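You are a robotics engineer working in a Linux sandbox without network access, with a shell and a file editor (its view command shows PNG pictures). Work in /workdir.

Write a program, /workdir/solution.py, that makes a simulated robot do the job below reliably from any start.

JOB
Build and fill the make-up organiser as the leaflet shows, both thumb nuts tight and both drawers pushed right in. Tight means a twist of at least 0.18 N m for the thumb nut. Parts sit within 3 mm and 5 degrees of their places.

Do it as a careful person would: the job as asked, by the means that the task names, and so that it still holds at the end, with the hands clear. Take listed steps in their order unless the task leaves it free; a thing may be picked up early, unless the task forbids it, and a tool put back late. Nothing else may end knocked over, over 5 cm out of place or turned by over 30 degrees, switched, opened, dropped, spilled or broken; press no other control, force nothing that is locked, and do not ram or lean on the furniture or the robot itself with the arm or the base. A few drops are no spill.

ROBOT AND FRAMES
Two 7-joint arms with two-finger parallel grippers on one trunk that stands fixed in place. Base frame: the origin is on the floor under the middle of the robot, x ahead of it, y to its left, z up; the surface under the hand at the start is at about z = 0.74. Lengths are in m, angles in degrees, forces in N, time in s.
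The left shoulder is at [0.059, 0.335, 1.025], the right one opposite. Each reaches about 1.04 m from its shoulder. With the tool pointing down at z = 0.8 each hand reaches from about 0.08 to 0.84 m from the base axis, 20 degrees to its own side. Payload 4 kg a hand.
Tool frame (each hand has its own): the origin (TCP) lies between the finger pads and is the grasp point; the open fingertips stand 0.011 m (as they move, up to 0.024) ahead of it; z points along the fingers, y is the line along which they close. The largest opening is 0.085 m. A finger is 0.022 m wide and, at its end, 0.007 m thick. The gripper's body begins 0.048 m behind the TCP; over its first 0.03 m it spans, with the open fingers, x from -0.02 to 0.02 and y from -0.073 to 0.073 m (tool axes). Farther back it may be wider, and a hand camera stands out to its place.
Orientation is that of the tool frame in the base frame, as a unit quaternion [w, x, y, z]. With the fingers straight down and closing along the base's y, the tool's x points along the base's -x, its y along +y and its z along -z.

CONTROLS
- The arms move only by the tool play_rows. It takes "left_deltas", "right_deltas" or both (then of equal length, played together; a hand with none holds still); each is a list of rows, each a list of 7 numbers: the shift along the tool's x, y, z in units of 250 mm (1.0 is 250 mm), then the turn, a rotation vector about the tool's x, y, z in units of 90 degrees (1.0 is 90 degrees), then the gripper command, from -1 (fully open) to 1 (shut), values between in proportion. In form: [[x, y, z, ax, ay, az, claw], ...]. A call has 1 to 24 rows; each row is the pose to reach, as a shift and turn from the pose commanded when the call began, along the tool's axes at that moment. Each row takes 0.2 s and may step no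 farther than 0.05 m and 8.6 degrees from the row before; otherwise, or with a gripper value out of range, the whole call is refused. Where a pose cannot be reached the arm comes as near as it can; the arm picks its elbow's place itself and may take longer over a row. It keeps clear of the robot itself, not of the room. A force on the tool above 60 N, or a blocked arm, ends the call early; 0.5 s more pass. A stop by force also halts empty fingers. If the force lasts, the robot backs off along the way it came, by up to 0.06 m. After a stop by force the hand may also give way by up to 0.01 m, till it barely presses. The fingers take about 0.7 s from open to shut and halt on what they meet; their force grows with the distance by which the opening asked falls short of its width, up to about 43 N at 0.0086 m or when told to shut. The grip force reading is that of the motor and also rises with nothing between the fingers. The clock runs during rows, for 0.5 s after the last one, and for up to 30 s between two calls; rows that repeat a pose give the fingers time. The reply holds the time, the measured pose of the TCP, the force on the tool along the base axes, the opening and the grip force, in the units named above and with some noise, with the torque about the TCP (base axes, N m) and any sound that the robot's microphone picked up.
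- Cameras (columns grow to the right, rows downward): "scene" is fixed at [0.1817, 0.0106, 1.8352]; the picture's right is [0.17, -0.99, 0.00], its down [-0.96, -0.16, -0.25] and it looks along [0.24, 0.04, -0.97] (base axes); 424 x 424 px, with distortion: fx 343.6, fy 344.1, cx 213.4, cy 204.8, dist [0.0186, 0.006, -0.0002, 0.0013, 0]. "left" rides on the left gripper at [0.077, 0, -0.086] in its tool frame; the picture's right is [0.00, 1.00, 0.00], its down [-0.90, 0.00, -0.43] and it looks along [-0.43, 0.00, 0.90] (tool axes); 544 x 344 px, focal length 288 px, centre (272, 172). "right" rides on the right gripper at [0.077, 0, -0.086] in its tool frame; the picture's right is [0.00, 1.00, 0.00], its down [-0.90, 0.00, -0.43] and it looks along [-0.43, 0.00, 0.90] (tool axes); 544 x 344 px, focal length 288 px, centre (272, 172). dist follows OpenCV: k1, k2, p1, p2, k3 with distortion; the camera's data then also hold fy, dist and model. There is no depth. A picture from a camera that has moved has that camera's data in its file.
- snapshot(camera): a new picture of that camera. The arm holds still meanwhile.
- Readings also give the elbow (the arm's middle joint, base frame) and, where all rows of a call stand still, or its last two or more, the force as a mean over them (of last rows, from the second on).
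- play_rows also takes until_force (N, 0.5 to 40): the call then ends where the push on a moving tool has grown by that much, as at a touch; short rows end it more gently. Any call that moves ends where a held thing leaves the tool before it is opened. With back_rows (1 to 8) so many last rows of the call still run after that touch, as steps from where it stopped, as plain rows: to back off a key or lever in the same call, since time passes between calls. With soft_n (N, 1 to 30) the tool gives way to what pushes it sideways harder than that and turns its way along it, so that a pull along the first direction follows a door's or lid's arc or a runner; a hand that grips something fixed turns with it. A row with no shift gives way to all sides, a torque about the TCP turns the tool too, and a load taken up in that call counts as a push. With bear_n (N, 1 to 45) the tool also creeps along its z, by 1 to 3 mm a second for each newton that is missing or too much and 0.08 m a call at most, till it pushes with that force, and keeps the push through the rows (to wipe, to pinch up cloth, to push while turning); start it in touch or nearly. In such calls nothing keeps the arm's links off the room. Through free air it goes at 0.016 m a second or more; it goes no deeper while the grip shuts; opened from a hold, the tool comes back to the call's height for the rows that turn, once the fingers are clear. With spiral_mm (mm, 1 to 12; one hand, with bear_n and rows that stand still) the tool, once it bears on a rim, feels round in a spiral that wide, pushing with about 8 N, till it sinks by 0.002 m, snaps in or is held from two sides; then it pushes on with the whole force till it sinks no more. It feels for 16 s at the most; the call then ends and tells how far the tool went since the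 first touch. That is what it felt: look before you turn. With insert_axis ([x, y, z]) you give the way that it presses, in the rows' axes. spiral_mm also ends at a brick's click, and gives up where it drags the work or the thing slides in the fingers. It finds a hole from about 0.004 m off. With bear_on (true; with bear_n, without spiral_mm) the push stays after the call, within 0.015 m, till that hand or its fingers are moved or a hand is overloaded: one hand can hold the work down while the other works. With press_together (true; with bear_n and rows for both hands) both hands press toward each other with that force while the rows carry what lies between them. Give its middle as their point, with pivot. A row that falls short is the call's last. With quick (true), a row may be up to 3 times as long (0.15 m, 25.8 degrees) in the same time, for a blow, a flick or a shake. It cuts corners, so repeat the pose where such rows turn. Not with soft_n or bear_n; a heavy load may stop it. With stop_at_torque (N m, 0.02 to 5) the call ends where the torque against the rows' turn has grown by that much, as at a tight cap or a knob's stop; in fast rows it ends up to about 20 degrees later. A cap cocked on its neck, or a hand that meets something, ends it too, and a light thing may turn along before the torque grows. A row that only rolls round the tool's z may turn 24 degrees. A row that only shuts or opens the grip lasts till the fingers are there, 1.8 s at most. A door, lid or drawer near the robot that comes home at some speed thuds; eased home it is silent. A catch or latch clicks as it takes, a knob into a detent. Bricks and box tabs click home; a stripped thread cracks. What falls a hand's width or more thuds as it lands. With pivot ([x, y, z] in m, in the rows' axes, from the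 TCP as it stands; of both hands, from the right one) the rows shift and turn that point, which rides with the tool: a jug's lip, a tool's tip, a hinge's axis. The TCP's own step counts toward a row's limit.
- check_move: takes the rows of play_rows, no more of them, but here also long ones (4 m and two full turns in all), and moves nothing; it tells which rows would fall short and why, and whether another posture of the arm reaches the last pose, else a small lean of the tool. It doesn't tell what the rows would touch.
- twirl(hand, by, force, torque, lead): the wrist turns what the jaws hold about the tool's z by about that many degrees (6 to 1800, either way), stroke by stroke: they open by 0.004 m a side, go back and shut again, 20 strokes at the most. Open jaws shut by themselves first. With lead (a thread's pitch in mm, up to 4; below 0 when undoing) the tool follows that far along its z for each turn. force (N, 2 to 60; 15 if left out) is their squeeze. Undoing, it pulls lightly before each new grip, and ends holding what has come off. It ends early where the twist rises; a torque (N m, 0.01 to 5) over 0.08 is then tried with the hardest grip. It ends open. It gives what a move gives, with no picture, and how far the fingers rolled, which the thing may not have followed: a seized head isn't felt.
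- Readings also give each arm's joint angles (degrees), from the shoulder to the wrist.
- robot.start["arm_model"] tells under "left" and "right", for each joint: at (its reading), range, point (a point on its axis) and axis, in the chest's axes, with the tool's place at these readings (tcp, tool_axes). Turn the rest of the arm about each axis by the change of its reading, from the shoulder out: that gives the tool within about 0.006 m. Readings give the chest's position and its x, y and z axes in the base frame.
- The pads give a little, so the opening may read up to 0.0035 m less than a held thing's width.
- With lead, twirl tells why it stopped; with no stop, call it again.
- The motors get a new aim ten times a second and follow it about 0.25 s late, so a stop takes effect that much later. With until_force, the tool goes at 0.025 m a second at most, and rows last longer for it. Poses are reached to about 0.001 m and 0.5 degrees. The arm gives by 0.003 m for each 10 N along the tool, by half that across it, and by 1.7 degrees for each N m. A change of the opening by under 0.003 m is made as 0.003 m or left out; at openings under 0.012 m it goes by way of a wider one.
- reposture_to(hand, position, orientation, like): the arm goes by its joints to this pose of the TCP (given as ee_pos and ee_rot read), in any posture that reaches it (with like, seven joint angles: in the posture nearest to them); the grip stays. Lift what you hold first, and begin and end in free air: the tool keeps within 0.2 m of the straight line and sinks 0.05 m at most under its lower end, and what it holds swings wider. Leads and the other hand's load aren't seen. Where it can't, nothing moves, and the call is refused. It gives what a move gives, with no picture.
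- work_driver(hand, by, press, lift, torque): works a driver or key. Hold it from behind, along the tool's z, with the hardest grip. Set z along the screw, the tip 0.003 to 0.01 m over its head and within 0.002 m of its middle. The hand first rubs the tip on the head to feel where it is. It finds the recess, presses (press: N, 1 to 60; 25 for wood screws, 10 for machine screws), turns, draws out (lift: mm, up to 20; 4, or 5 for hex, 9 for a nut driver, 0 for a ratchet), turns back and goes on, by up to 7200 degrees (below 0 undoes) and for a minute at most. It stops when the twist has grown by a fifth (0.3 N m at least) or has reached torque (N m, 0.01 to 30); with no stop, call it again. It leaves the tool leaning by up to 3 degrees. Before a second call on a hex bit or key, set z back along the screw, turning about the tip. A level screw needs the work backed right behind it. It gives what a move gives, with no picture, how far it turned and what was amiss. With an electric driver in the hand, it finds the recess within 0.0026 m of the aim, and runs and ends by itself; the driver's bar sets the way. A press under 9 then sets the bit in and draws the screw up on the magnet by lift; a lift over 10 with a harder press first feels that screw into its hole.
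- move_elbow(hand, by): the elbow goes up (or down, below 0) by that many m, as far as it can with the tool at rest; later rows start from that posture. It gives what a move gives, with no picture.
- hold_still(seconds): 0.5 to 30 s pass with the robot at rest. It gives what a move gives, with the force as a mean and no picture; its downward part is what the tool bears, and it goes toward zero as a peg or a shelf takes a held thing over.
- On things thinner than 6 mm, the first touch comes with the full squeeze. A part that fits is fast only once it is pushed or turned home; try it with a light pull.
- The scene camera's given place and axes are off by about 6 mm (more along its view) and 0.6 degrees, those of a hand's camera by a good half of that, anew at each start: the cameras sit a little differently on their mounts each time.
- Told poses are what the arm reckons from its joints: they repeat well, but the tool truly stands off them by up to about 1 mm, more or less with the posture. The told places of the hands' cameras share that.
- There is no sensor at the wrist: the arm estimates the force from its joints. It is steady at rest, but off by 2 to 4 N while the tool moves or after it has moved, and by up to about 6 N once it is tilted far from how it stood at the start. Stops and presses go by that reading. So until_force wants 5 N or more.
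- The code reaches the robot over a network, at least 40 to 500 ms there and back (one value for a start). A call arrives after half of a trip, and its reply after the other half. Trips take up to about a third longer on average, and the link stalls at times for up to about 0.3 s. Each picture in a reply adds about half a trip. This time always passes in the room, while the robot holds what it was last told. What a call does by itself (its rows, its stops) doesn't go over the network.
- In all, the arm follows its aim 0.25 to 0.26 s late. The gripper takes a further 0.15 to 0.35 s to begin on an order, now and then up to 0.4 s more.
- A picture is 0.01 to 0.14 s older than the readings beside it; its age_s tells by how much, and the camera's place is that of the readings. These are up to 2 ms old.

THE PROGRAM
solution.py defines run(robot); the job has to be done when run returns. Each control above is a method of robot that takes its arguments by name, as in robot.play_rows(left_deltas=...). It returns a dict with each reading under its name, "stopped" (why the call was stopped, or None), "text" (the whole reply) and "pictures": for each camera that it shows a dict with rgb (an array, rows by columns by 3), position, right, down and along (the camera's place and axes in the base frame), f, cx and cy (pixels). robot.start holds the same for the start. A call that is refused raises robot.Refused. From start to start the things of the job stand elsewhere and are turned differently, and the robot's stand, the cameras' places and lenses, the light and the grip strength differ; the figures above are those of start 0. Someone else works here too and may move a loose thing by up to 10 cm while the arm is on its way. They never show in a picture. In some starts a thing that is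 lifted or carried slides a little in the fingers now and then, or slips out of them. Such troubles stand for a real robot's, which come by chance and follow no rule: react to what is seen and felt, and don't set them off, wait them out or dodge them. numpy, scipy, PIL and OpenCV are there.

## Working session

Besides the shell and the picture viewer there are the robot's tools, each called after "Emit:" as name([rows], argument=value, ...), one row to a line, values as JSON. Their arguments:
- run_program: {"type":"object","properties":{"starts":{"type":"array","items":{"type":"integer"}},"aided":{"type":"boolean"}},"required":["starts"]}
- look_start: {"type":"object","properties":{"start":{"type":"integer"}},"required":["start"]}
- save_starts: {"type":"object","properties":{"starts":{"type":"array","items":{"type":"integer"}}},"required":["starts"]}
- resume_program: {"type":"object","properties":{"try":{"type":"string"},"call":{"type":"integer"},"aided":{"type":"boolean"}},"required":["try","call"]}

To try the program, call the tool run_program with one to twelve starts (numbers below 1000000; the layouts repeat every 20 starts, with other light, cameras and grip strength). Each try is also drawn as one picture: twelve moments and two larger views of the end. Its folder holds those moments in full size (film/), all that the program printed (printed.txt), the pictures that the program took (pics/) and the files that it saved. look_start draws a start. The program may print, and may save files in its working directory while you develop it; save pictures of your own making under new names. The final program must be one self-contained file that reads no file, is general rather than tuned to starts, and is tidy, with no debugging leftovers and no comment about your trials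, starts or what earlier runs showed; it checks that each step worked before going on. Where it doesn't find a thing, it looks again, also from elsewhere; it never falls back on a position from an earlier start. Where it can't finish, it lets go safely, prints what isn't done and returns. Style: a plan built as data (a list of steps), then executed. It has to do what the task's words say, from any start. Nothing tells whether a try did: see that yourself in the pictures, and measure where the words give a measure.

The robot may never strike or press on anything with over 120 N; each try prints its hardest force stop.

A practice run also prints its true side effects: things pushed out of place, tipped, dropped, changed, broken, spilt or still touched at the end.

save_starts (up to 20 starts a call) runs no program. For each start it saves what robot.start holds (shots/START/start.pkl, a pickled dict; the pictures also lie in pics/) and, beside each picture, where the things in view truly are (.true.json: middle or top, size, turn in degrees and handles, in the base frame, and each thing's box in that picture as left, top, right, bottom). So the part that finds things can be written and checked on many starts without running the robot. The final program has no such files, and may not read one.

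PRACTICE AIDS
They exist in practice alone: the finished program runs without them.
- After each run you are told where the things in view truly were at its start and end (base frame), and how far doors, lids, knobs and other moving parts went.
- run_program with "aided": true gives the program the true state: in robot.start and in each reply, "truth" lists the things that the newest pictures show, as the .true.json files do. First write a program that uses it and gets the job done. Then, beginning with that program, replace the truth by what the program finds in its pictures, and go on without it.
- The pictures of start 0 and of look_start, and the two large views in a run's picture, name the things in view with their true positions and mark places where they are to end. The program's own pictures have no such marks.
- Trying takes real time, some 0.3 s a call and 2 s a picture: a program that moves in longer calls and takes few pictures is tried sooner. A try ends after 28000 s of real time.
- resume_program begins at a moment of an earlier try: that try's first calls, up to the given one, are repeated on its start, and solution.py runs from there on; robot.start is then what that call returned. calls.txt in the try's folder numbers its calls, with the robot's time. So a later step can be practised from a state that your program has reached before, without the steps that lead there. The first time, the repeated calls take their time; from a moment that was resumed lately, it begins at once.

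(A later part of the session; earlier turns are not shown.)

View /workdir/runs/019_start1/film.png

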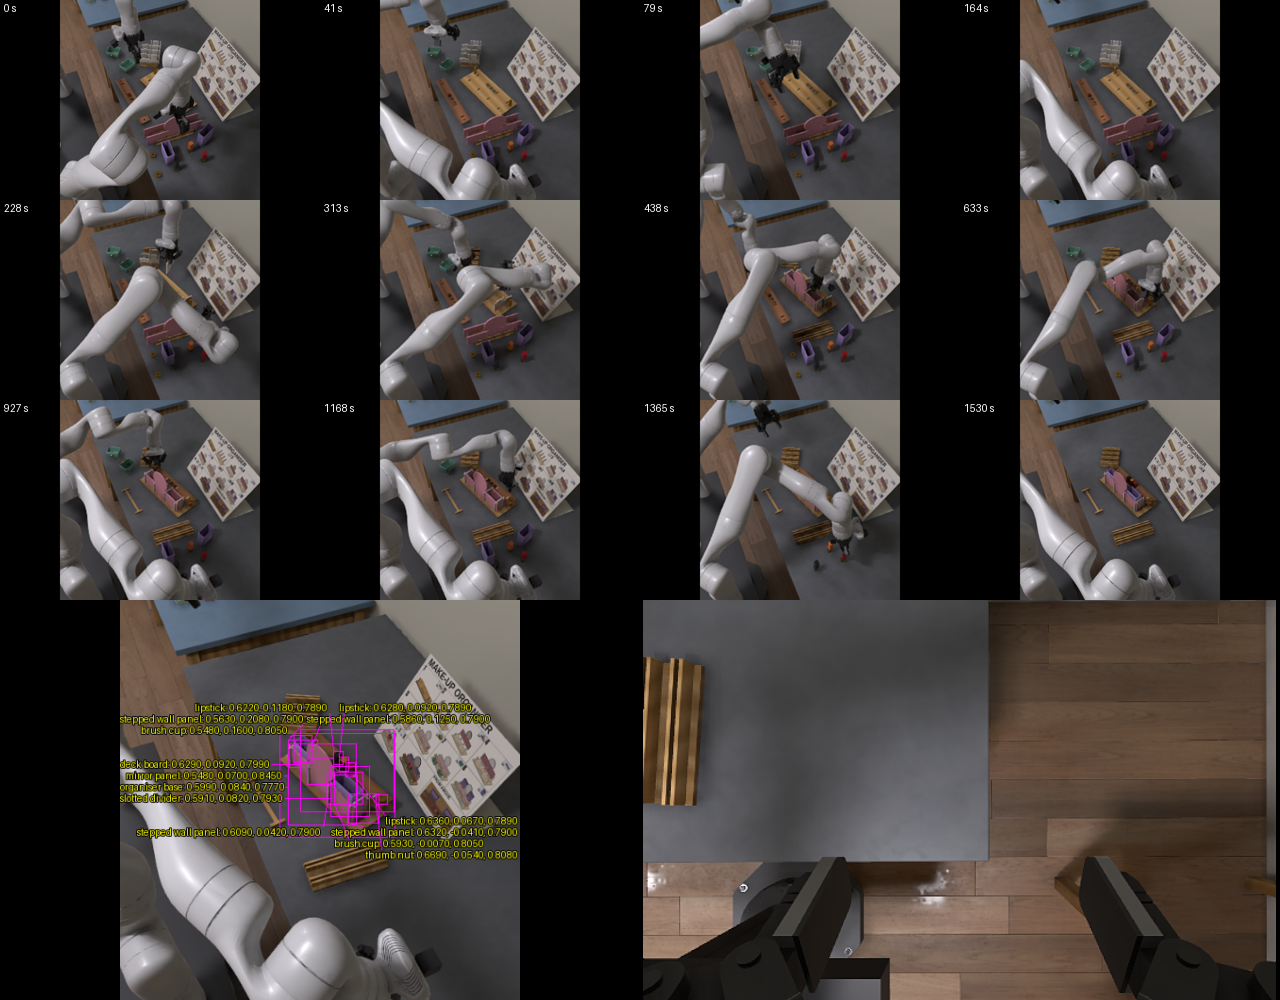

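```bash
cd /workdir && ls && wc -l src/*.py && cat lg.sh ev.sh && ls tries 2>/dev/null | tail -30
```

```text
__pycache__
dev_kin.py
devlib.py
dry.py
dump.py
ed.py
ev.sh
exp_lib.py
exp_main.py
lg.sh
mk.py
mont.py
mv.py
pics
rect.py
runs
shots
solution.py
src
start0
summ.py
t1.py
t10.py
t11.py
t12.py
t13.py
t14.py
t15.py
t16.py
t17.py
t18.py
t19.py
t2.py
t20.py
t21.py
t22.py
t23.py
t24.py
t25.py
t3.py
t4.py
t5.py
t6.py
t7.py
t8.py
t9.py
tmp
vw.py
x1.py
x2.py
x3.py
x4.py
x5.py
x6.py
    93 src/a_geom.py
    62 src/b_arm.py
   278 src/c_shapes.py
   245 src/d_fit.py
   160 src/e_rig.py
   229 src/f_find.py
   103 src/g_grips.py
   306 src/h_plan.py
   367 src/j_job.py
   370 src/k_fitting.py
    42 src/z_main.py
  2255 total
#!/bin/bash
# lg.sh RUN [from-pattern]
cat runs/$1*/log.txt | sed -n "/${2:-.}/,\$p" | grep -v 'note play_rows .*force on the tool changed' | grep -v 'note move_elbow' | sed -e 's/  */ /g' -e 's/\[ /[/g' | cut -c1-${W:-230}
#!/bin/bash
# ev.sh RUN...: notable events
for r in "$@"; do for d in runs/$r*; do echo "#### $d $(grep -c spiral $d/log.txt) spirals; $(grep checkpoint $d/log.txt | tail -1)"; grep -E '!!|doubt|refind|still there|slide\?|short|thud|crack|sound|Error|left the|heard' $d/log.txt | sed -e 's/  */ /g' -e 's/\[ /[/g' | cut -c1-${W:-170} | head -${N:-14}; done; done
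```

```bash
cd /workdir && cat src/a_geom.py src/b_arm.py src/c_shapes.py
```

```text
from contextlib import suppress
from functools import lru_cache
from itertools import product
from typing import NamedTuple

import cv2
import numpy as np
from scipy.spatial.transform import Rotation

MM = 0.001
HANDS = ("left", "right")
TABLE = 0.74
UP = np.array([0.0, 0.0, 1.0])


# ---------------------------------------------------------------- geometry

def rot(axis, degrees):
    return Rotation.from_euler(axis, degrees, degrees=True).as_matrix()


def frame(position=(0, 0, 0), rotation=None):
    pose = np.eye(4)
    pose[:3, 3] = position
    if rotation is not None:
        pose[:3, :3] = rotation
    return pose


def shift(x=0.0, y=0.0, z=0.0):
    return frame((x, y, z))


def at(x, y, z):
    """A shift given in mm."""
    return shift(x * MM, y * MM, z * MM)


def turn(axis, degrees):
    return frame(rotation=rot(axis, degrees))


def flat(x, y, z, yaw):
    return frame((x, y, z), rot("z", yaw))


def inv(pose):
    return np.linalg.inv(pose)


def apply(pose, points):
    return np.asarray(points) @ pose[:3, :3].T + pose[:3, 3]


def from_vector(vector):
    return frame(vector[:3], cv2.Rodrigues(np.array(vector[3:], float))[0])


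def to_vector(pose):
    return np.r_[pose[:3, 3], Rotation.from_matrix(pose[:3, :3]).as_rotvec()]


def yaw_of(pose):
    return np.degrees(np.arctan2(pose[1, 0], pose[0, 0]))


def wrap(degrees, period=360.0):
    return (degrees + period / 2) % period - period / 2


def apart(a, b):
    """Distance (m) and angle (degrees) between two poses."""
    step = to_vector(inv(a) @ b)
    return np.linalg.norm(step[:3]), np.degrees(np.linalg.norm(step[3:]))


def unit(vector):
    return vector / (np.linalg.norm(vector, axis=-1, keepdims=True) + 1e-12)


def moved(poses, vectors):
    """Poses shifted along the base's axes."""
    poses = np.array(poses)
    poses[..., :3, 3] += vectors
    return poses


def between(start, end, pace=0.04):
    """Poses along the straight way to `end`, no farther apart than `pace` m and 7.5 degrees."""
    distance, angle = apart(start, end)
    count = max(1, int(np.ceil(max(distance / pace, angle / 7.5))))
    step = to_vector(inv(start) @ end)
    return np.array([start @ from_vector(step * row / count) for row in range(1, count + 1)])


# ---------------------------------------------------------------- the arms

CAMERA_MOUNT = frame((0.077, 0.0, -0.086), rot("y", -25.5) @ rot("z", 90))
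OPENING = 0.085


def euler(axes, *angles):
    return Rotation.from_euler(axes, np.stack(angles, -1), degrees=True).as_matrix()


class Kinematics:
    """An arm as shoulder, elbow and wrist, with the elbow up: enough to tell what it reaches, and how.

    Its joints are pan, lift, elbow, roll, bend and spin, in degrees. Poses and joints come in stacks.
    """

    LOW = np.array([-110, -40, 9, -110, 12, -163])
    HIGH = np.array([110, 110, 138, 110, 112, 163])

    def __init__(self, start, hand):
        model = start["arm_model"][hand]
        points = np.array(model["point"])
        self.sign = 1 if hand == "left" else -1
        self.shoulder = np.array(start["chest position"]) + [points[0, 0], points[0, 1], points[1, 2]]
        self.upper = np.linalg.norm(points[3] - points[1])
        self.fore = np.linalg.norm(points[5] - points[3])
        self.hand = np.linalg.norm(np.array(model["tcp"]) - points[5])

    def solve(self, poses):
        x, y, z = (poses[:, :3, 3] - self.hand * poses[:, :3, 2] - self.shoulder).T
        cosine = (x * x + y * y + z * z - self.upper ** 2 - self.fore ** 2) / (2 * self.upper * self.fore)
        elbow = np.arccos(np.clip(cosine, -1, 1))
        lift = np.arctan2(np.hypot(x, y), z) - np.arctan2(np.sin(elbow), self.upper / self.fore + np.cos(elbow))
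        pan, lift, elbow = np.degrees([np.arctan2(y, x), lift, elbow])
        wrist = euler("ZY", pan, lift + elbow).transpose(0, 2, 1) @ poses[:, :3, :3] * (-1, -1, 1)
        roll, bend, spin = np.degrees([np.arctan2(wrist[:, 1, 2], wrist[:, 0, 2]), np.arccos(np.clip(wrist[:, 2, 2], -1, 1)),
                                       np.arctan2(wrist[:, 2, 1], -wrist[:, 2, 0])])
        return np.stack([pan, lift, elbow, roll, bend, spin], 1)

    def room(self, joints):
        """How many degrees are left to the nearest joint's stop; those of a stretching elbow count half."""
        return np.minimum((joints - self.LOW) * (1, 1, 0.5, 1, 1, 1), self.HIGH - joints).min(1)

    def bones(self, joints):
        """The places of the elbow and the wrist."""
        pan, lift, elbow = joints.T[:3]
        middle = self.shoulder + self.upper * euler("ZY", pan, lift)[:, :, 2]
        return middle, middle + self.fore * euler("ZY", pan, lift + elbow)[:, :, 2]

    def forward(self, joints):
        pan, lift, elbow, roll, bend, spin = joints.T
        poses = np.tile(np.eye(4), (len(joints), 1, 1))
        poses[:, :3, :3] = euler("ZY", pan, lift + elbow) @ euler("ZYZ", roll, bend, spin + 180)
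        poses[:, :3, 3] = self.bones(joints)[1] + self.hand * poses[:, :3, 2]
        return poses

    def as_read(self, joints):
        """One set of joints as the arm's seven readings."""
        pan, lift, elbow, roll, bend, spin = joints
        return [float(angle) for angle in (-self.sign * pan, lift, 0, elbow, self.sign * roll, bend, self.sign * spin)]


# ---------------------------------------------------------------- the parts (sizes in mm)

class Shape:
    """A part as boxes that it fills, and as points on the edges that show in pictures."""

    def __init__(self, boxes, lines=(), rings=(), rods=()):
        self.boxes = np.array(boxes, float).reshape(-1, 3, 2) * MM
        self.low, self.high = self.boxes[:, :, 0].min(0), self.boxes[:, :, 1].max(0)
        self.bounds = np.stack([self.low, self.high], 1)[None]
        self.corners = np.array(list(product(*self.bounds[0])))
        self.middle, self.radius = (self.low + self.high) / 2, np.linalg.norm(self.high - self.low) / 2
        self.rods = list(rods)
        self.lines = list(lines)
        points, tangents, groups = [np.zeros((0, 3))], [np.zeros((0, 3))], [np.zeros(0, int)]
        for start, end in self.lines:
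            start, end = np.array(start, float), np.array(end, float)
            length = np.linalg.norm(end - start)
            count = int(np.clip(length / 2, 2, 12 + length / 8))
            along = np.linspace(1.4, length - 1.4, count) / length
            points.append(start + along[:, None] * (end - start))
            tangents.append(np.tile((end - start) / length, (count, 1)))
            groups.append(np.full(count, len(groups)))
        for centre, axis, radius in rings:
            first, second = np.eye(3)[(axis + 1) % 3], np.eye(3)[(axis + 2) % 3]
            count = 4 * int(np.clip(radius, 3, 20))
            angle = (np.arange(count)[:, None] + 0.5) * 2 * np.pi / count
            points.append(centre + radius * (np.cos(angle) * first + np.sin(angle) * second))
            tangents.append(np.cos(angle) * second - np.sin(angle) * first)
            groups.append(100 + 8 * len(groups) + np.arange(count) * 4 // count)
        self.points = np.vstack(points) * MM
        self.tangents = np.vstack(tangents)
        self.groups = np.concatenate(groups)

    def edges(self, eye):
        """Edge points, their directions and the edge that each is on, with the rods' outlines from `eye`.

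        A rod that only rounds off a corner names the quarter in which it shows.
        """
        points, tangents, groups = [self.points], [self.tangents], [self.groups]
        for index, (start, end, radius, *quarter) in enumerate(self.rods):
            start, end = np.array(start) * MM, np.array(end) * MM
            axis = unit(end - start)
            toward = (eye - start) - (eye - start) @ axis * axis
            lean = radius * MM / max(np.linalg.norm(toward), 1e-6)
            if lean > 0.4:
                continue
            spine = start + np.linspace(0.12, 0.88, 8)[:, None] * (end - start)
            for side in (-1, 1):
                out = lean * unit(toward) + side * np.sqrt(1 - lean ** 2) * np.cross(axis, unit(toward))
                if quarter and (out * quarter < 0).any():
                    continue
                points.append(spine + radius * MM * out)
                tangents.append(np.tile(axis, (8, 1)))
                groups.append(np.full(8, 2000 + 4 * index + side))
        return np.vstack(points), np.vstack(tangents), np.concatenate(groups)

    def surface(self, pitch=0.006):
        """Points all over the part's boxes."""
        clouds = []
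        for box in self.boxes:
            axes = [np.linspace(low, high, max(2, int(np.ceil((high - low) / pitch)) + 1)) for low, high in box]
            cloud = np.stack(np.meshgrid(*axes), -1).reshape(-1, 3)
            clouds.append(cloud[((cloud == box[:, 0]) | (cloud == box[:, 1])).any(1)])
        return np.vstack(clouds)


def span(middle, width):
    return middle - width / 2, middle + width / 2


def loop(corners):
    return list(zip(corners, corners[1:] + corners[:1]))


def level_loop(x, y, width, depth, z, inset=0.0):
    """The four sides of a level rectangle, less `inset` at each rounded corner."""
    (x0, x1), (y0, y1) = span(x, width), span(y, depth)
    return ([((x0 + inset, side, z), (x1 - inset, side, z)) for side in (y0, y1)]
            + [((side, y0 + inset, z), (side, y1 - inset, z)) for side in (x0, x1)])


def sheet(outline, axis, thickness):
    """The edges of a sheet that stands across `axis`, cut to an outline of (along, z) corners."""
    def place(corner, across):
        return (across, *corner) if axis == 0 else (corner[0], across, corner[1])
    faces = [[place(corner, side * thickness / 2) for corner in outline] for side in (-1, 1)]
    return loop(faces[0]) + loop(faces[1]) + list(zip(*faces))


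def round_boxes(centre, axis, radius, extent):
    """Three boxes that fill most of a cylinder."""
    boxes = []
    for angle in np.radians((20, 45, 70)):
        box = [extent] * 3
        box[(axis + 1) % 3] = span(centre[(axis + 1) % 3], 2 * radius * np.cos(angle))
        box[(axis + 2) % 3] = span(centre[(axis + 2) % 3], 2 * radius * np.sin(angle))
        boxes.append(box)
    return boxes


SHEET = 5.0
WALL_X = (-129.0, -43.0, 43.0, 129.0)
TAB_Y = (-35.0, 30.0)
TAB_DEPTH = 7.0
DECK_Y = -31.0
DECK_Z = 40.0
DIVIDER_Y, MIRROR_Y = 8.0, 52.0
WALL_TOP = 75.0
STUD_X, STUD_TOP = 152.0, 57.0
WELL_X = (-27.0, 0.0, 27.0)
BASE_TOP = 16.0
SLOT = (5.5, 20.5)
WELL, WELL_DEPTH = 19.4, 6.5
DRAWER = (79.0, 58.0, 38.0)
KNOB_Z, KNOB_LENGTH = 20.0, 15.0
CUP = (78.0, 36.0, 98.0)
CORNER = 5.0
LIPSTICK = (18.0, 18.0, 82.0)
NUT_RADIUS, NUT_HEIGHT = 13.0, 13.0


def base_shape():
    lines = level_loop(0, 0, 340, 140, 0)
    for x in WALL_X:
        for y in TAB_Y:
            lines += level_loop(x, y, *SLOT, 0)
    for x in WELL_X:
        lines += level_loop(x, DECK_Y, WELL, WELL, 0)
    boxes, rods = [[(-170, 170), (-70, 70), (-8, 0)]], []
    for x in (-STUD_X, STUD_X):
        boxes += round_boxes((x, DECK_Y, 0), 2, 8, (0, DECK_Z)) + [[span(x, 4), span(DECK_Y, 4), (DECK_Z, STUD_TOP)]]
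        rods += [((x, DECK_Y, 4), (x, DECK_Y, DECK_Z), 7.8), ((x, DECK_Y, 46), (x, DECK_Y, STUD_TOP - 1), 2.9)]
    return Shape(boxes, lines, rods=rods)


def wall_shape():
    front, step, rear, low, top, notch = -60, -2, 62, DECK_Z, WALL_TOP, WALL_TOP / 2
    outline = [(front, 0)]
    for y in TAB_Y:
        outline += [(y - 10, 0), (y - 10, -TAB_DEPTH), (y + 10, -TAB_DEPTH), (y + 10, 0)]
    outline += [(rear, 0), (rear, top)]
    for y in (MIRROR_Y, DIVIDER_Y):
        outline += [(y + 2.85, top), (y + 2.85, notch), (y - 2.85, notch), (y - 2.85, top)]
    outline += [(step, top), (step, low), (DECK_Y + 10, low), (DECK_Y + 10, low + 4.6),
                (DECK_Y - 10, low + 4.6), (DECK_Y - 10, low), (front, low)]
    pieces = [((front, rear), (0, notch)), ((front, step), (notch, low)), (span(DECK_Y, 20), (low, low + 4.6)),
              ((step, DIVIDER_Y - 3), (notch, top)), ((DIVIDER_Y + 3, MIRROR_Y - 3), (notch, top)),
              ((MIRROR_Y + 3, rear), (notch, top))] + [(span(y, 20), (-TAB_DEPTH, 0)) for y in TAB_Y]
    return Shape([[span(0, SHEET), y, z] for y, z in pieces], sheet(outline, 0, SHEET))


def panel_shape(disc):
    top, notch = WALL_TOP, WALL_TOP / 2
    outline, cuts = [(-142, top), (-142, 0)], [-142]
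    for x in WALL_X:
        outline += [(x - 3, 0), (x - 3, notch), (x + 3, notch), (x + 3, 0)]
        cuts += [x - 3, x + 3]
    outline += [(142, 0), (142, top)]
    cuts += [142]
    across = span(0, SHEET)
    boxes = [[(-142, 142), across, (notch, top)]] + [[x, across, (0, notch)] for x in zip(cuts[::2], cuts[1::2])]
    rings = []
    if disc:
        boxes += round_boxes((0, 0, 123), 1, 55, across)
        rings = [((0, y, 123), 1, 55.0) for y in across]
    return Shape(boxes, sheet(outline, 1, SHEET), rings)


def deck_shape():
    lines = level_loop(0, 0, 336, 57, SHEET)
    for x in WALL_X:
        lines += level_loop(x, 0, *SLOT, SHEET)
    for x in WELL_X:
        lines += level_loop(x, 0, WELL, WELL, SHEET)
    for x in (-STUD_X, STUD_X):
        lines += level_loop(x, 0, 6.6, 6.6, SHEET)
    return Shape([[(-168, 168), (-28.5, 28.5), (0, SHEET)]], lines)


def tub_shape(size, side, knob):
    width, depth, height = size
    rim = height - 0.6
    lines = level_loop(0, 0, width, depth, rim, 4) + level_loop(0, 0, width - 2 * side, depth - 2 * side, rim, 3)
    lines += level_loop(0, 0, width, depth, 0.6, 4)
    boxes = [[span(0, width - 3), span(0, depth - 3), (0, side)]]
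    for sign in (-1, 1):
        boxes += [[span(sign * (width - side) / 2, side), span(0, depth - 2 * CORNER), (0, height)],
                  [span(0, width - 2 * CORNER), span(sign * (depth - side) / 2, side), (0, height)]]
    rods = []
    for x, y in product((-1, 1), (-1, 1)):
        boxes.append([span(x * (width / 2 - 3.6), 4), span(y * (depth / 2 - 3.6), 4), (0, height)])
        axis = (x * (width / 2 - CORNER), y * (depth / 2 - CORNER))
        rods.append(((*axis, 0), (*axis, height), CORNER, (x, y, 0)))
    if knob:
        ends = (-depth / 2 - KNOB_LENGTH, -depth / 2)
        boxes += round_boxes((0, 0, KNOB_Z), 1, 7, ends)
        rods.append(((0, ends[0], KNOB_Z), (0, ends[1], KNOB_Z), 7.3))
    return Shape(boxes, lines, rods=rods)


def lipstick_shape():
    width, _, height = LIPSTICK
    half = width / 2
    lines = level_loop(0, 0, width, width, height, 1) + level_loop(0, 0, width, width, 0, 1)
    lines += [((x, y, 0), (x, y, height)) for x in (0.3 - half, half - 0.3) for y in (0.3 - half, half - 0.3)]
    return Shape([[span(0, width - 0.6), span(0, width - 0.6), (0, height)]], lines)


def nut_shape():
    rings = [((0, 0, NUT_HEIGHT), 2, NUT_RADIUS), ((0, 0, NUT_HEIGHT), 2, 3.2), ((0, 0, 4), 2, NUT_RADIUS)]
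    return Shape(round_boxes((0, 0, 0), 2, NUT_RADIUS, (0, NUT_HEIGHT)), rings=rings)


def rack_shape(axis, size, slots):
    """A plate with a pair of rails for each sheet that stands across `axis`."""
    boxes = [[span(0, size[0]), span(0, size[1]), (0, 8)]]
    for place in slots:
        for side in (-1, 1):
            boxes.append([span(0, size[0]), span(0, size[1]), (8, 25)])
            boxes[-1][axis] = span(place + side * 6, 5)
    return Shape(boxes)


def leaflet_shape():
    """The board, with the prop behind it in steps."""
    boxes = [[(-211, 211), (y, y + 43), (0.53 * y, 325 - 1.34 * y)] for y in (0, 43, 86, 129)]
    corners = [(-210, 0, 320), (-210, 0, 0), (210, 0, 0), (210, 0, 320)]
    return Shape(boxes, list(zip(corners, corners[1:])))


def fingertip(gap):
    """How far (m) the fingertips stand ahead of the TCP at this opening."""
    return 0.0243 - 0.05715 + np.sqrt(0.05715 ** 2 - (gap / 2 - 0.0057) ** 2)


@lru_cache(None)
def gripper_shape(millimetres):
    half, tip = millimetres / 2, fingertip(millimetres * MM) / MM
    boxes = [[(-20, 20), (-40, 40), (-80, -48)], [(-40, 40), (-45, 45), (-310, -78)],
             [(40, 92), (-48, 48), (-125, -92)]]
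    for side in (-1, 1):
        for x, y, z in (((-11, 11), (half, half + 7.5), (tip - 38, tip)),
                        ((-8, 8), (half + 7, half + 14), (tip - 38, tip - 7)),
                        ((-14, 14), (half + 1, half + 25), (tip - 60, tip - 37)),
                        ((-20, 20), (max(half - 16, 3), half + 16), (-75, tip - 40)),
                        ((-14, 14), (half + 20, half / 2 + 53), (-80, tip - 47))):
            boxes.append([x, sorted((side * y[0], side * y[1])), z])
    return Shape(boxes)


RACKED_WALLS, RACKED_PANELS = (-63.0, -21.0, 21.0, 63.0), (22.0, -22.0)
SHAPES = {"base": base_shape(), "wall": wall_shape(), "mirror": panel_shape(True), "divider": panel_shape(False),
          "deck": deck_shape(), "nut": nut_shape(), "drawer": tub_shape(DRAWER, 2.5, True),
          "cup": tub_shape(CUP, 2.5, False), "lipstick": lipstick_shape(), "leaflet": leaflet_shape(),
          "wall rack": rack_shape(0, (168, 112), RACKED_WALLS), "panel rack": rack_shape(1, (202, 82), RACKED_PANELS),
          "deck rest": Shape([[(-120, 120), (-16, 16), (0, 11)]]), "unknown": Shape([[(150, 1100), (-900, 900), (0, 300)]])}
COLOUR_OF = {"base": "pine", "wall": "white", "mirror": "pink", "divider": "pink", "deck": "cherry", "nut": "gold",
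             "drawer": "green", "cup": "purple", "leaflet": "white", "wall rack": "oak", "panel rack": "oak"}


class Thing:
    """A part and its pose: in the robot's base frame, or in the frame of the hand or thing that holds it."""

    def __init__(self, kind, pose, colour=None, holder=None):
        self.kind, self.pose, self.holder = kind, pose, holder
        self.colour = colour or COLOUR_OF.get(kind)
        self.shape = SHAPES[kind]

    def placed(self, tools=None):
        if self.holder is None:
            return self.pose
        return (tools[self.holder] if self.holder in HANDS else self.holder.placed(tools)) @ self.pose

    def pivot(self):
        """The frame, in the holder's axes, in which the pose may be off: at the TCP, else at the thing."""
        return np.eye(4) if self.holder in HANDS else shift(*self.pose[:3, 3])
```

```bash
cd /workdir && cat src/d_fit.py src/e_rig.py
```

```text
# ---------------------------------------------------------------- fitting parts to pictures

class View:
    """A hand camera's picture, with the poses and openings of both hands when it was taken."""

    def __init__(self, picture, hand, tools, gaps, mounts):
        self.hand, self.tools, self.gaps, self.mounts = hand, tools, gaps, mounts
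        self.rgb = np.asarray(picture["rgb"], np.float32)
        self.smooth = cv2.GaussianBlur(self.rgb, (0, 0), 0.7)
        self.focal = picture["f"]
        self.centre = np.array([picture["cx"], picture["cy"]]) - 0.5
        self.size = np.array(self.rgb.shape[1::-1])
        self.error = np.eye(4)
        self.grippers = {name: gripper_shape(round(gaps[name] / MM)) for name in HANDS}

    def camera(self, thing=None):
        """The camera's pose; the arm's own error doesn't count for what this hand holds."""
        riding = thing is not None and thing.holder == self.hand
        return self.tools[self.hand] @ (np.eye(4) if riding else self.error) @ self.mounts[self.hand]

    def pixels(self, local):
        return self.focal * local[..., :2] / np.maximum(local[..., 2:], 1e-4) + self.centre

    def project(self, points):
        return self.pixels(apply(inv(self.camera()), points))

    def inside(self, pixels, margin=3):
        return ((pixels >= margin) & (pixels < self.size - 1 - margin)).all(-1)

    def blockers(self, things, seen):
        """What may stand between the camera and the thing `seen`: shapes, their poses and how much to grow them."""
        return ([(thing.shape, thing.placed(self.tools), -0.0002 if thing is seen else 0.0004) for thing in things]
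                + [(self.grippers[name], self.tools[name], 0.0008 if name == self.hand else 0.004) for name in HANDS])


def hidden(points, eye, blockers):
    """Which of the points lie behind one of the blockers."""
    behind = np.zeros(len(points), bool)
    for shape, pose, grow in blockers:
        back = inv(pose)
        start = apply(back, points)
        ray = apply(back, eye) - start
        ray[np.abs(ray) < 1e-9] = 1e-9
        near = ~behind & crosses(start, ray, shape.bounds, grow)
        if near.any():
            behind[near] = crosses(start[near], ray[near], shape.boxes, grow)
    return behind


def crosses(start, ray, boxes, grow):
    """Whether each ray meets any of the boxes between its start and nine tenths of its length."""
    first = (boxes[None, :, :, 0] - grow - start[:, None]) / ray[:, None]
    second = (boxes[None, :, :, 1] + grow - start[:, None]) / ray[:, None]
    enter, leave = np.minimum(first, second).max(2), np.maximum(first, second).min(2)
    return ((leave > np.maximum(enter, 0.008)) & (enter < 0.9)).any(1)


def sample(image, pixels):
    shape = pixels.shape[:-1]
    flatted = pixels.reshape(-1, 2).astype(np.float32)
    padded = np.vstack([flatted, np.zeros((-len(flatted) % 256 + 256, 2), np.float32)]).reshape(-1, 256, 2)
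    values = cv2.remap(image, padded, None, cv2.INTER_LINEAR, borderMode=cv2.BORDER_REPLICATE)
    return values.reshape(-1, *image.shape[2:])[:len(flatted)].reshape(*shape, *image.shape[2:])


class Sighting:
    """The edge points of one thing that one view should show, and where the picture has them."""

    def __init__(self, thing, view, scene):
        self.thing, self.view = thing, view
        pose, camera = thing.placed(view.tools), view.camera(thing)
        self.points, self.tangents, self.groups = thing.shape.edges(apply(inv(pose), camera[:3, 3]))
        self.project()
        self.keep(view.inside(self.pixels, 4) & (self.local[:, 2] > 0.03) & (self.stretch > 0.25))
        scene = [thing] + [other for other in scene if other is not thing]
        self.keep(~hidden(apply(pose, self.points), camera[:3, 3], view.blockers(scene, thing)))
        self.keep(~self.crowded())

    def keep(self, mask):
        self.points, self.tangents, self.groups = self.points[mask], self.tangents[mask], self.groups[mask]
        self.project()

    def project(self):
        view = self.view
        self.relative = inv(view.camera(self.thing)) @ self.thing.placed(view.tools)
        self.local = apply(self.relative, self.points)
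        self.pixels = view.pixels(self.local)
        along = view.pixels(self.local + 1e-4 * self.tangents @ self.relative[:3, :3].T) - self.pixels
        self.stretch = np.linalg.norm(along, axis=1) * self.local[:, 2] / view.focal / 1e-4
        self.along = unit(along)
        self.normals = self.along[:, ::-1] * (1, -1)

    def spacing(self, other):
        """How many pixels each point of another sighting lies across from each of these, where they run side by side."""
        step = other.pixels[None] - self.pixels[:, None]
        beside = np.abs(np.einsum("ijk,ik->ij", step, self.along)) < (7 if other is self else 10)
        parallel = np.abs(self.along @ other.along.T) > 0.95
        return np.where(beside & parallel, np.abs(np.einsum("ijk,ik->ij", step, self.normals)), np.inf)

    def crowded(self):
        """Points with another edge so close beside them that the two blur into one."""
        across = self.spacing(self)
        return ((across > 0.35) & (across < 2.6) & (self.groups[:, None] != self.groups)).any(1)

    def search(self, radius):
        """Look along each point's normal for the likeliest edge within `radius` pixels."""
        offsets = np.arange(-radius - 1, radius + 1.01, 0.5)
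        grid = (self.pixels[:, None, None] + offsets[None, :, None, None] * self.normals[:, None, None]
                + np.array([-1.0, 0, 1.0])[None, None, :, None] * self.along[:, None, None])
        profile = sample(self.view.smooth, grid).mean(2)
        contrast = (np.linalg.norm(profile[:, 2:] - profile[:, :-2], axis=2)
                    / np.sqrt(np.linalg.norm(profile[:, 1:-1], axis=2) + 40))
        middle, before, after = contrast[:, 1:-1], contrast[:, :-2], contrast[:, 2:]
        peaks = (middle >= before) & (middle > after) & (middle > 0.3)
        merit = peaks * np.sqrt(middle) * np.exp(-0.5 * (offsets[2:-2] / (0.7 * radius)) ** 2)
        best = (np.arange(len(merit)), merit.argmax(1))
        bend = np.minimum(before[best] + after[best] - 2 * middle[best], -1e-6)
        found = offsets[2:-2][best[1]] + 0.25 * (before[best] - after[best]) / bend
        self.strength = np.where(peaks[best], np.minimum(middle[best] / 1.2, 1.0), 0.0)
        self.found = self.pixels + np.where(peaks[best], found, 0)[:, None] * self.normals

    def misses(self):
        self.project()
        return ((self.found - self.pixels) * self.normals).sum(1)

    def swelling(self):
        """How each point's picture moves along its normal if the part is a little larger than its model."""
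        return ((self.pixels - self.pixels.mean(0)) * self.normals).sum(1) * 0.0004 / self.thing.shape.radius

    def slopes(self, origin):
        """How each point's picture moves along its normal with a twist in the frame `origin` (camera axes)."""
        depth = self.local[:, 2]
        gradient = self.view.focal / depth[:, None] * np.c_[self.normals, -(self.normals * self.local[:, :2]).sum(1) / depth]
        gradient, points = gradient @ origin[:3, :3], apply(inv(origin), self.local)
        return np.hstack([gradient, np.cross(points, gradient)])


def spread(x, y, z, about_x, about_y, about_z):
    """Standard deviations of a pose, given in mm and degrees."""
    return np.r_[np.array([x, y, z]) * MM, np.radians([about_x, about_y, about_z])]


STANDING = spread(20, 20, 0.03, 0.01, 0.01, 20)
ARM_ERROR = spread(0.3, 0.3, 0.3, 0.04, 0.04, 0.04)
MOUNT_ERROR = spread(3, 3, 3, 0.4, 0.4, 0.4)


def fit(freedom, views, scene, radii=(5, 3, 2, 1.5), calibrate=False, priors=None, riders=()):
    """Move things (thing: standard deviations) till their edges lie on those in the views.

    The edges of `riders` count for the things that hold them. The last view is taken as true, the
    others may be off by the arm's error. With `calibrate` the cameras' mounts move too. A held
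    thing's edges don't count where those of another could be taken for them. Gives for each thing
    the share of its edge points that were found.
    """
    things = list(freedom)
    watched = things + [rider for rider in riders if rider not in freedom]
    hands = sorted({view.hand for view in views}) if calibrate else []
    mounts = views[0].mounts
    for view in views:
        view.error = np.eye(4)
    loose = views if calibrate else views[:-1]
    blocks = things + loose + hands
    pivots = {thing: thing.pivot() for thing in things}
    origins = {thing: (priors or {}).get(thing, thing.pose) for thing in things}
    arm_errors = [ARM_ERROR * (1 if calibrate or view.hand == views[-1].hand else 4) for view in loose]
    stiffness = np.concatenate([freedom[thing] for thing in things] + arm_errors + [MOUNT_ERROR] * len(hands)) ** -2.0
    for radius in radii:
        sightings = [Sighting(thing, view, scene) for thing in watched for view in views]
        for held, other in product(sightings, sightings):
            if held.view is other.view and held.thing.holder in HANDS and other.thing is not held.thing:
                held.keep(~(held.spacing(other) < radius + 1).any(1))
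        sightings = [sighting for sighting in sightings if len(sighting.points)]
        for sighting in sightings:
            sighting.search(radius)
        for scale in radius * np.array([1.0, 0.6, 0.4, 0.3]):
            errors = [inv(pivots[thing]) @ thing.pose @ inv(origins[thing]) @ pivots[thing] for thing in things]
            errors += [view.error for view in loose] + [inv(CAMERA_MOUNT) @ mounts[hand] for hand in hands]
            normal = np.diag(stiffness)
            pull = -stiffness * np.concatenate([to_vector(error) for error in errors])
            for sighting in sightings:
                thing, view, misses = sighting.thing, sighting.view, sighting.misses()
                columns = {}
                for mover in (thing, thing.holder):
                    if mover in freedom:
                        pivot = mover.placed(view.tools) @ inv(mover.pose) @ pivots[mover]
                        columns[blocks.index(mover)] = sighting.slopes(inv(view.camera(thing)) @ pivot)
                if view in loose and thing.holder != view.hand:
                    columns[blocks.index(view)] = -sighting.slopes(inv(mounts[view.hand]))
                if calibrate:
                    columns[blocks.index(view.hand)] = -sighting.slopes(np.eye(4))
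                weights = sighting.strength / (1 + (misses / scale) ** 2) ** 2
                weights /= 0.3 ** 2 + 0.12 ** 2 * np.bincount(sighting.groups, weights)[sighting.groups]
                slopes = np.hstack(list(columns.values()))
                index = np.concatenate([np.arange(6 * block, 6 * block + 6) for block in columns])
                swelling = sighting.swelling()
                weighted = slopes.T * weights
                weighted -= np.outer(weighted @ swelling, weights * swelling) / (weights @ swelling ** 2 + 1)
                normal[np.ix_(index, index)] += weighted @ slopes
                pull[index] += weighted @ misses
            for block, step in zip(blocks, np.linalg.solve(normal, pull).reshape(-1, 6)):
                if isinstance(block, Thing):
                    block.pose = pivots[block] @ from_vector(step) @ inv(pivots[block]) @ block.pose
                elif isinstance(block, View):
                    block.error = block.error @ from_vector(step)
                else:
                    mounts[block] = mounts[block] @ from_vector(step)
    shares = {}
    for thing in things:
        own = [s for s in sightings if s.thing is thing or s.thing.holder is thing and s.thing not in freedom]
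        hits = np.concatenate([(np.abs(s.misses()) < 1.0) & (s.strength > 0) for s in own] + [np.zeros(0)])
        shares[thing] = hits.sum() / max(len(hits), 15)
    return shares


def best_fit(thing, poses, freedom, views, scene, radii=(4, 3, 2, 1.5), riders=()):
    """Fit a thing from each of these poses and keep the best outcome; the first has a head start. Gives its share."""
    outcomes = []
    for thing.pose in poses:
        share = fit({thing: freedom}, views, scene, radii, riders=riders)[thing]
        outcomes.append((share + 0.06 * (not outcomes), share, thing.pose))
    _, share, thing.pose = max(outcomes, key=lambda outcome: outcome[0])
    return share


def edge_share(thing, pose, views, scene, radius):
    """How well the views have edges within `radius` pixels of those of a thing at this pose."""
    thing.pose, hits = pose, [np.zeros(0)]
    for view in views:
        sighting = Sighting(thing, view, scene)
        if len(sighting.points):
            sighting.search(radius)
            hits.append(sighting.strength * np.exp(-(sighting.misses() / radius) ** 2))
    return np.concatenate(hits).sum() / max(sum(map(len, hits)), 15)


def seems_gone(thing, view, scene):
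    """Whether a view should show a thing plainly but has few of its edges."""
    sighting = Sighting(thing, view, scene)
    if len(sighting.points) < 0.3 * len(thing.shape.points) or sighting.local[:, 2].mean() > 0.55:
        return False
    sighting.search(2.5)
    return (sighting.strength > 0).mean() < 0.25


# ---------------------------------------------------------------- moving the robot

SHORT = "it fell short"
LANDING = spread(0.35, 0.35, 0.35, 0.2, 0.2, 0.2)
AIM_DRIFT = spread(0.1, 0.1, 0.1, 0.03, 0.03, 0.03)


class Trouble(Exception):
    """A step didn't go as it should."""


class Rig:
    """The robot's newest readings, its arms and the calibration of the hand cameras."""

    def __init__(self, robot):
        self.robot = robot
        self.readings = robot.start
        self.mounts = {hand: CAMERA_MOUNT.copy() for hand in HANDS}
        self.arms = {hand: Arm(self, hand) for hand in HANDS}

    def call(self, control, **arguments):
        try:
            self.readings = getattr(self.robot, control)(**arguments)
        except self.robot.Refused as refusal:
            raise Trouble(f"{control} was refused: {refusal}")
        called(self, control, arguments)  #dbg
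        return self.readings

    def tools(self):
        return {hand: arm.pose() for hand, arm in self.arms.items()}

    def gaps(self):
        return {hand: arm.gap() for hand, arm in self.arms.items()}

    def look(self, *hands):
        """Pictures of these hands' cameras, once the arms are at rest."""
        self.call("hold_still", seconds=0.5)
        pictures = {hand: self.robot.snapshot(camera=hand)["pictures"][hand] for hand in hands}
        tools = self.tools()
        for hand, picture in pictures.items():
            axes = Rotation.from_matrix(np.array([picture["right"], picture["down"], picture["along"]]).T)
            tools[hand] = frame(picture["position"], axes.as_matrix()) @ inv(CAMERA_MOUNT)
            self.arms[hand].note_pictured(tools[hand])
        views = [View(pictures[hand], hand, tools, self.gaps(), self.mounts) for hand in hands]
        pictured(views)  #dbg
        return views


class Arm:
    """One arm. Poses are those of the TCP, in the frame in which its camera's places are told.

    Rows count from the pose last commanded, which the robot doesn't tell. `aim` is an estimate of it,
    and `doubt` its covariance; each landing in free air improves it.
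    """

    def __init__(self, rig, hand):
        self.rig, self.hand = rig, hand
        self.offset = np.zeros(3)
        self.claw = -1.0
        self.aim_anew()

    def reading(self, name):
        return self.rig.readings[f"{self.hand}_{name}"]

    def told(self):
        w, x, y, z = self.reading("ee_rot")
        return frame(self.reading("ee_pos"), Rotation.from_quat([x, y, z, w]).as_matrix())

    def pose(self):
        return shift(*self.offset) @ self.told()

    def aimed(self):
        return shift(*self.offset) @ self.aim

    def gap(self):
        return self.reading("finger_gap")

    def note_pictured(self, tool):
        self.offset = tool[:3, 3] - self.told()[:3, 3]

    def aim_anew(self):
        self.aim, self.doubt = self.told(), np.diag(spread(2, 2, 2, 0.5, 0.5, 0.5) ** 2)

    def aim_at(self, pose):
        back = inv(pose) @ self.aim
        carry = np.kron(np.eye(2), back[:3, :3])
        carry[:3, 3:] = np.cross(back[:3, 3], back[:3, :3].T).T
        self.aim, self.doubt = pose, carry @ self.doubt @ carry.T + np.diag(AIM_DRIFT ** 2)

    def note_landed(self):
        gain = self.doubt @ inv(self.doubt + np.diag(LANDING ** 2))
        self.aim = self.aim @ from_vector(gain @ to_vector(inv(self.aim) @ self.told()))
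        self.doubt = self.doubt - gain @ self.doubt

    def play(self, poses, free=True, **options):
        """Play poses as rows; `free` says that the last one is in free air. Gives why it was stopped, if it was."""
        while len(poses):
            rows, poses = shift(*-self.offset) @ np.array(poses[:20]), poses[20:]
            steps = [to_vector(inv(self.aim) @ pose) for pose in rows]
            deltas = [[float(value) for value in (*step[:3] / 0.25, *step[3:] / (np.pi / 2), self.claw)] for step in steps]
            stopped = self.rig.call("play_rows", **{self.hand + "_deltas": deltas}, **options)["stopped"]
            self.aim_at(rows[-1])
            distance, angle = apart(self.aim, self.told())
            if stopped or free and (distance > 0.004 or angle > 2):
                if not stopped: log("   short", self.hand, md(inv(self.aim) @ self.told()), self.reading("joint angles"))  #dbg
                self.aim_anew()
                return stopped or SHORT
        if free:
            self.note_landed()
        return None

    def follow(self, poses):
        """Play poses through free air. Tells whether the arm got to the last one."""
        stopped = self.play(poses)
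        if stopped not in (None, SHORT):
            raise Trouble(f"the {self.hand} arm was stopped: {stopped}")
        return stopped is None

    def go(self, target, pace=0.04):
        if not any(self.follow(between(self.aimed(), target, pace)) for _ in range(3)):
            raise Trouble(f"the {self.hand} arm didn't get where it should")

    def feel(self, target, force=5, pace=0.003):
        """Go straight to a pose, or till the push has grown by `force`. Tells whether something was met."""
        return self.play(between(self.aimed(), target, pace), free=False, until_force=force) is not None

    def bear(self, direction, force, **options):
        """Push along a direction (base axes) with this force; the tool stays where that takes it."""
        axis = [float(value) for value in direction @ self.aim[:3, :3]]
        self.play([self.aimed()] * 3, free=False, bear_n=force, insert_axis=axis, **options)
        self.aim_anew()

    def twirl(self, degrees, **options):
        """Turn what the jaws hold, stroke by stroke. Gives why it stopped, if it did."""
        stopped = self.rig.call("twirl", hand=self.hand, by=degrees, **options)["stopped"]
        self.claw = 1 - 2 * self.gap() / OPENING
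        self.aim_anew()
        return stopped

    def raise_elbow(self):
        self.rig.call("move_elbow", hand=self.hand, by=0.3)
        self.aim_anew()

    def swing(self, target, joints):
        """Go to a pose by the joints, ending in the posture nearest to `joints`."""
        told = shift(*-self.offset) @ target
        x, y, z, w = Rotation.from_matrix(told[:3, :3]).as_quat()
        stopped = self.rig.call("reposture_to", hand=self.hand, position=told[:3, 3].tolist(),
                                orientation=[float(w), float(x), float(y), float(z)], like=joints)["stopped"]
        self.aim_anew()
        if stopped:
            raise Trouble(f"the {self.hand} arm didn't get where it should: {stopped}")

    def jaws(self, gap):
        claw = float(np.clip(1 - 2 * gap / OPENING, -1, 1))
        if claw != self.claw:
            self.claw = claw
            self.play([self.aimed()], free=False)
```

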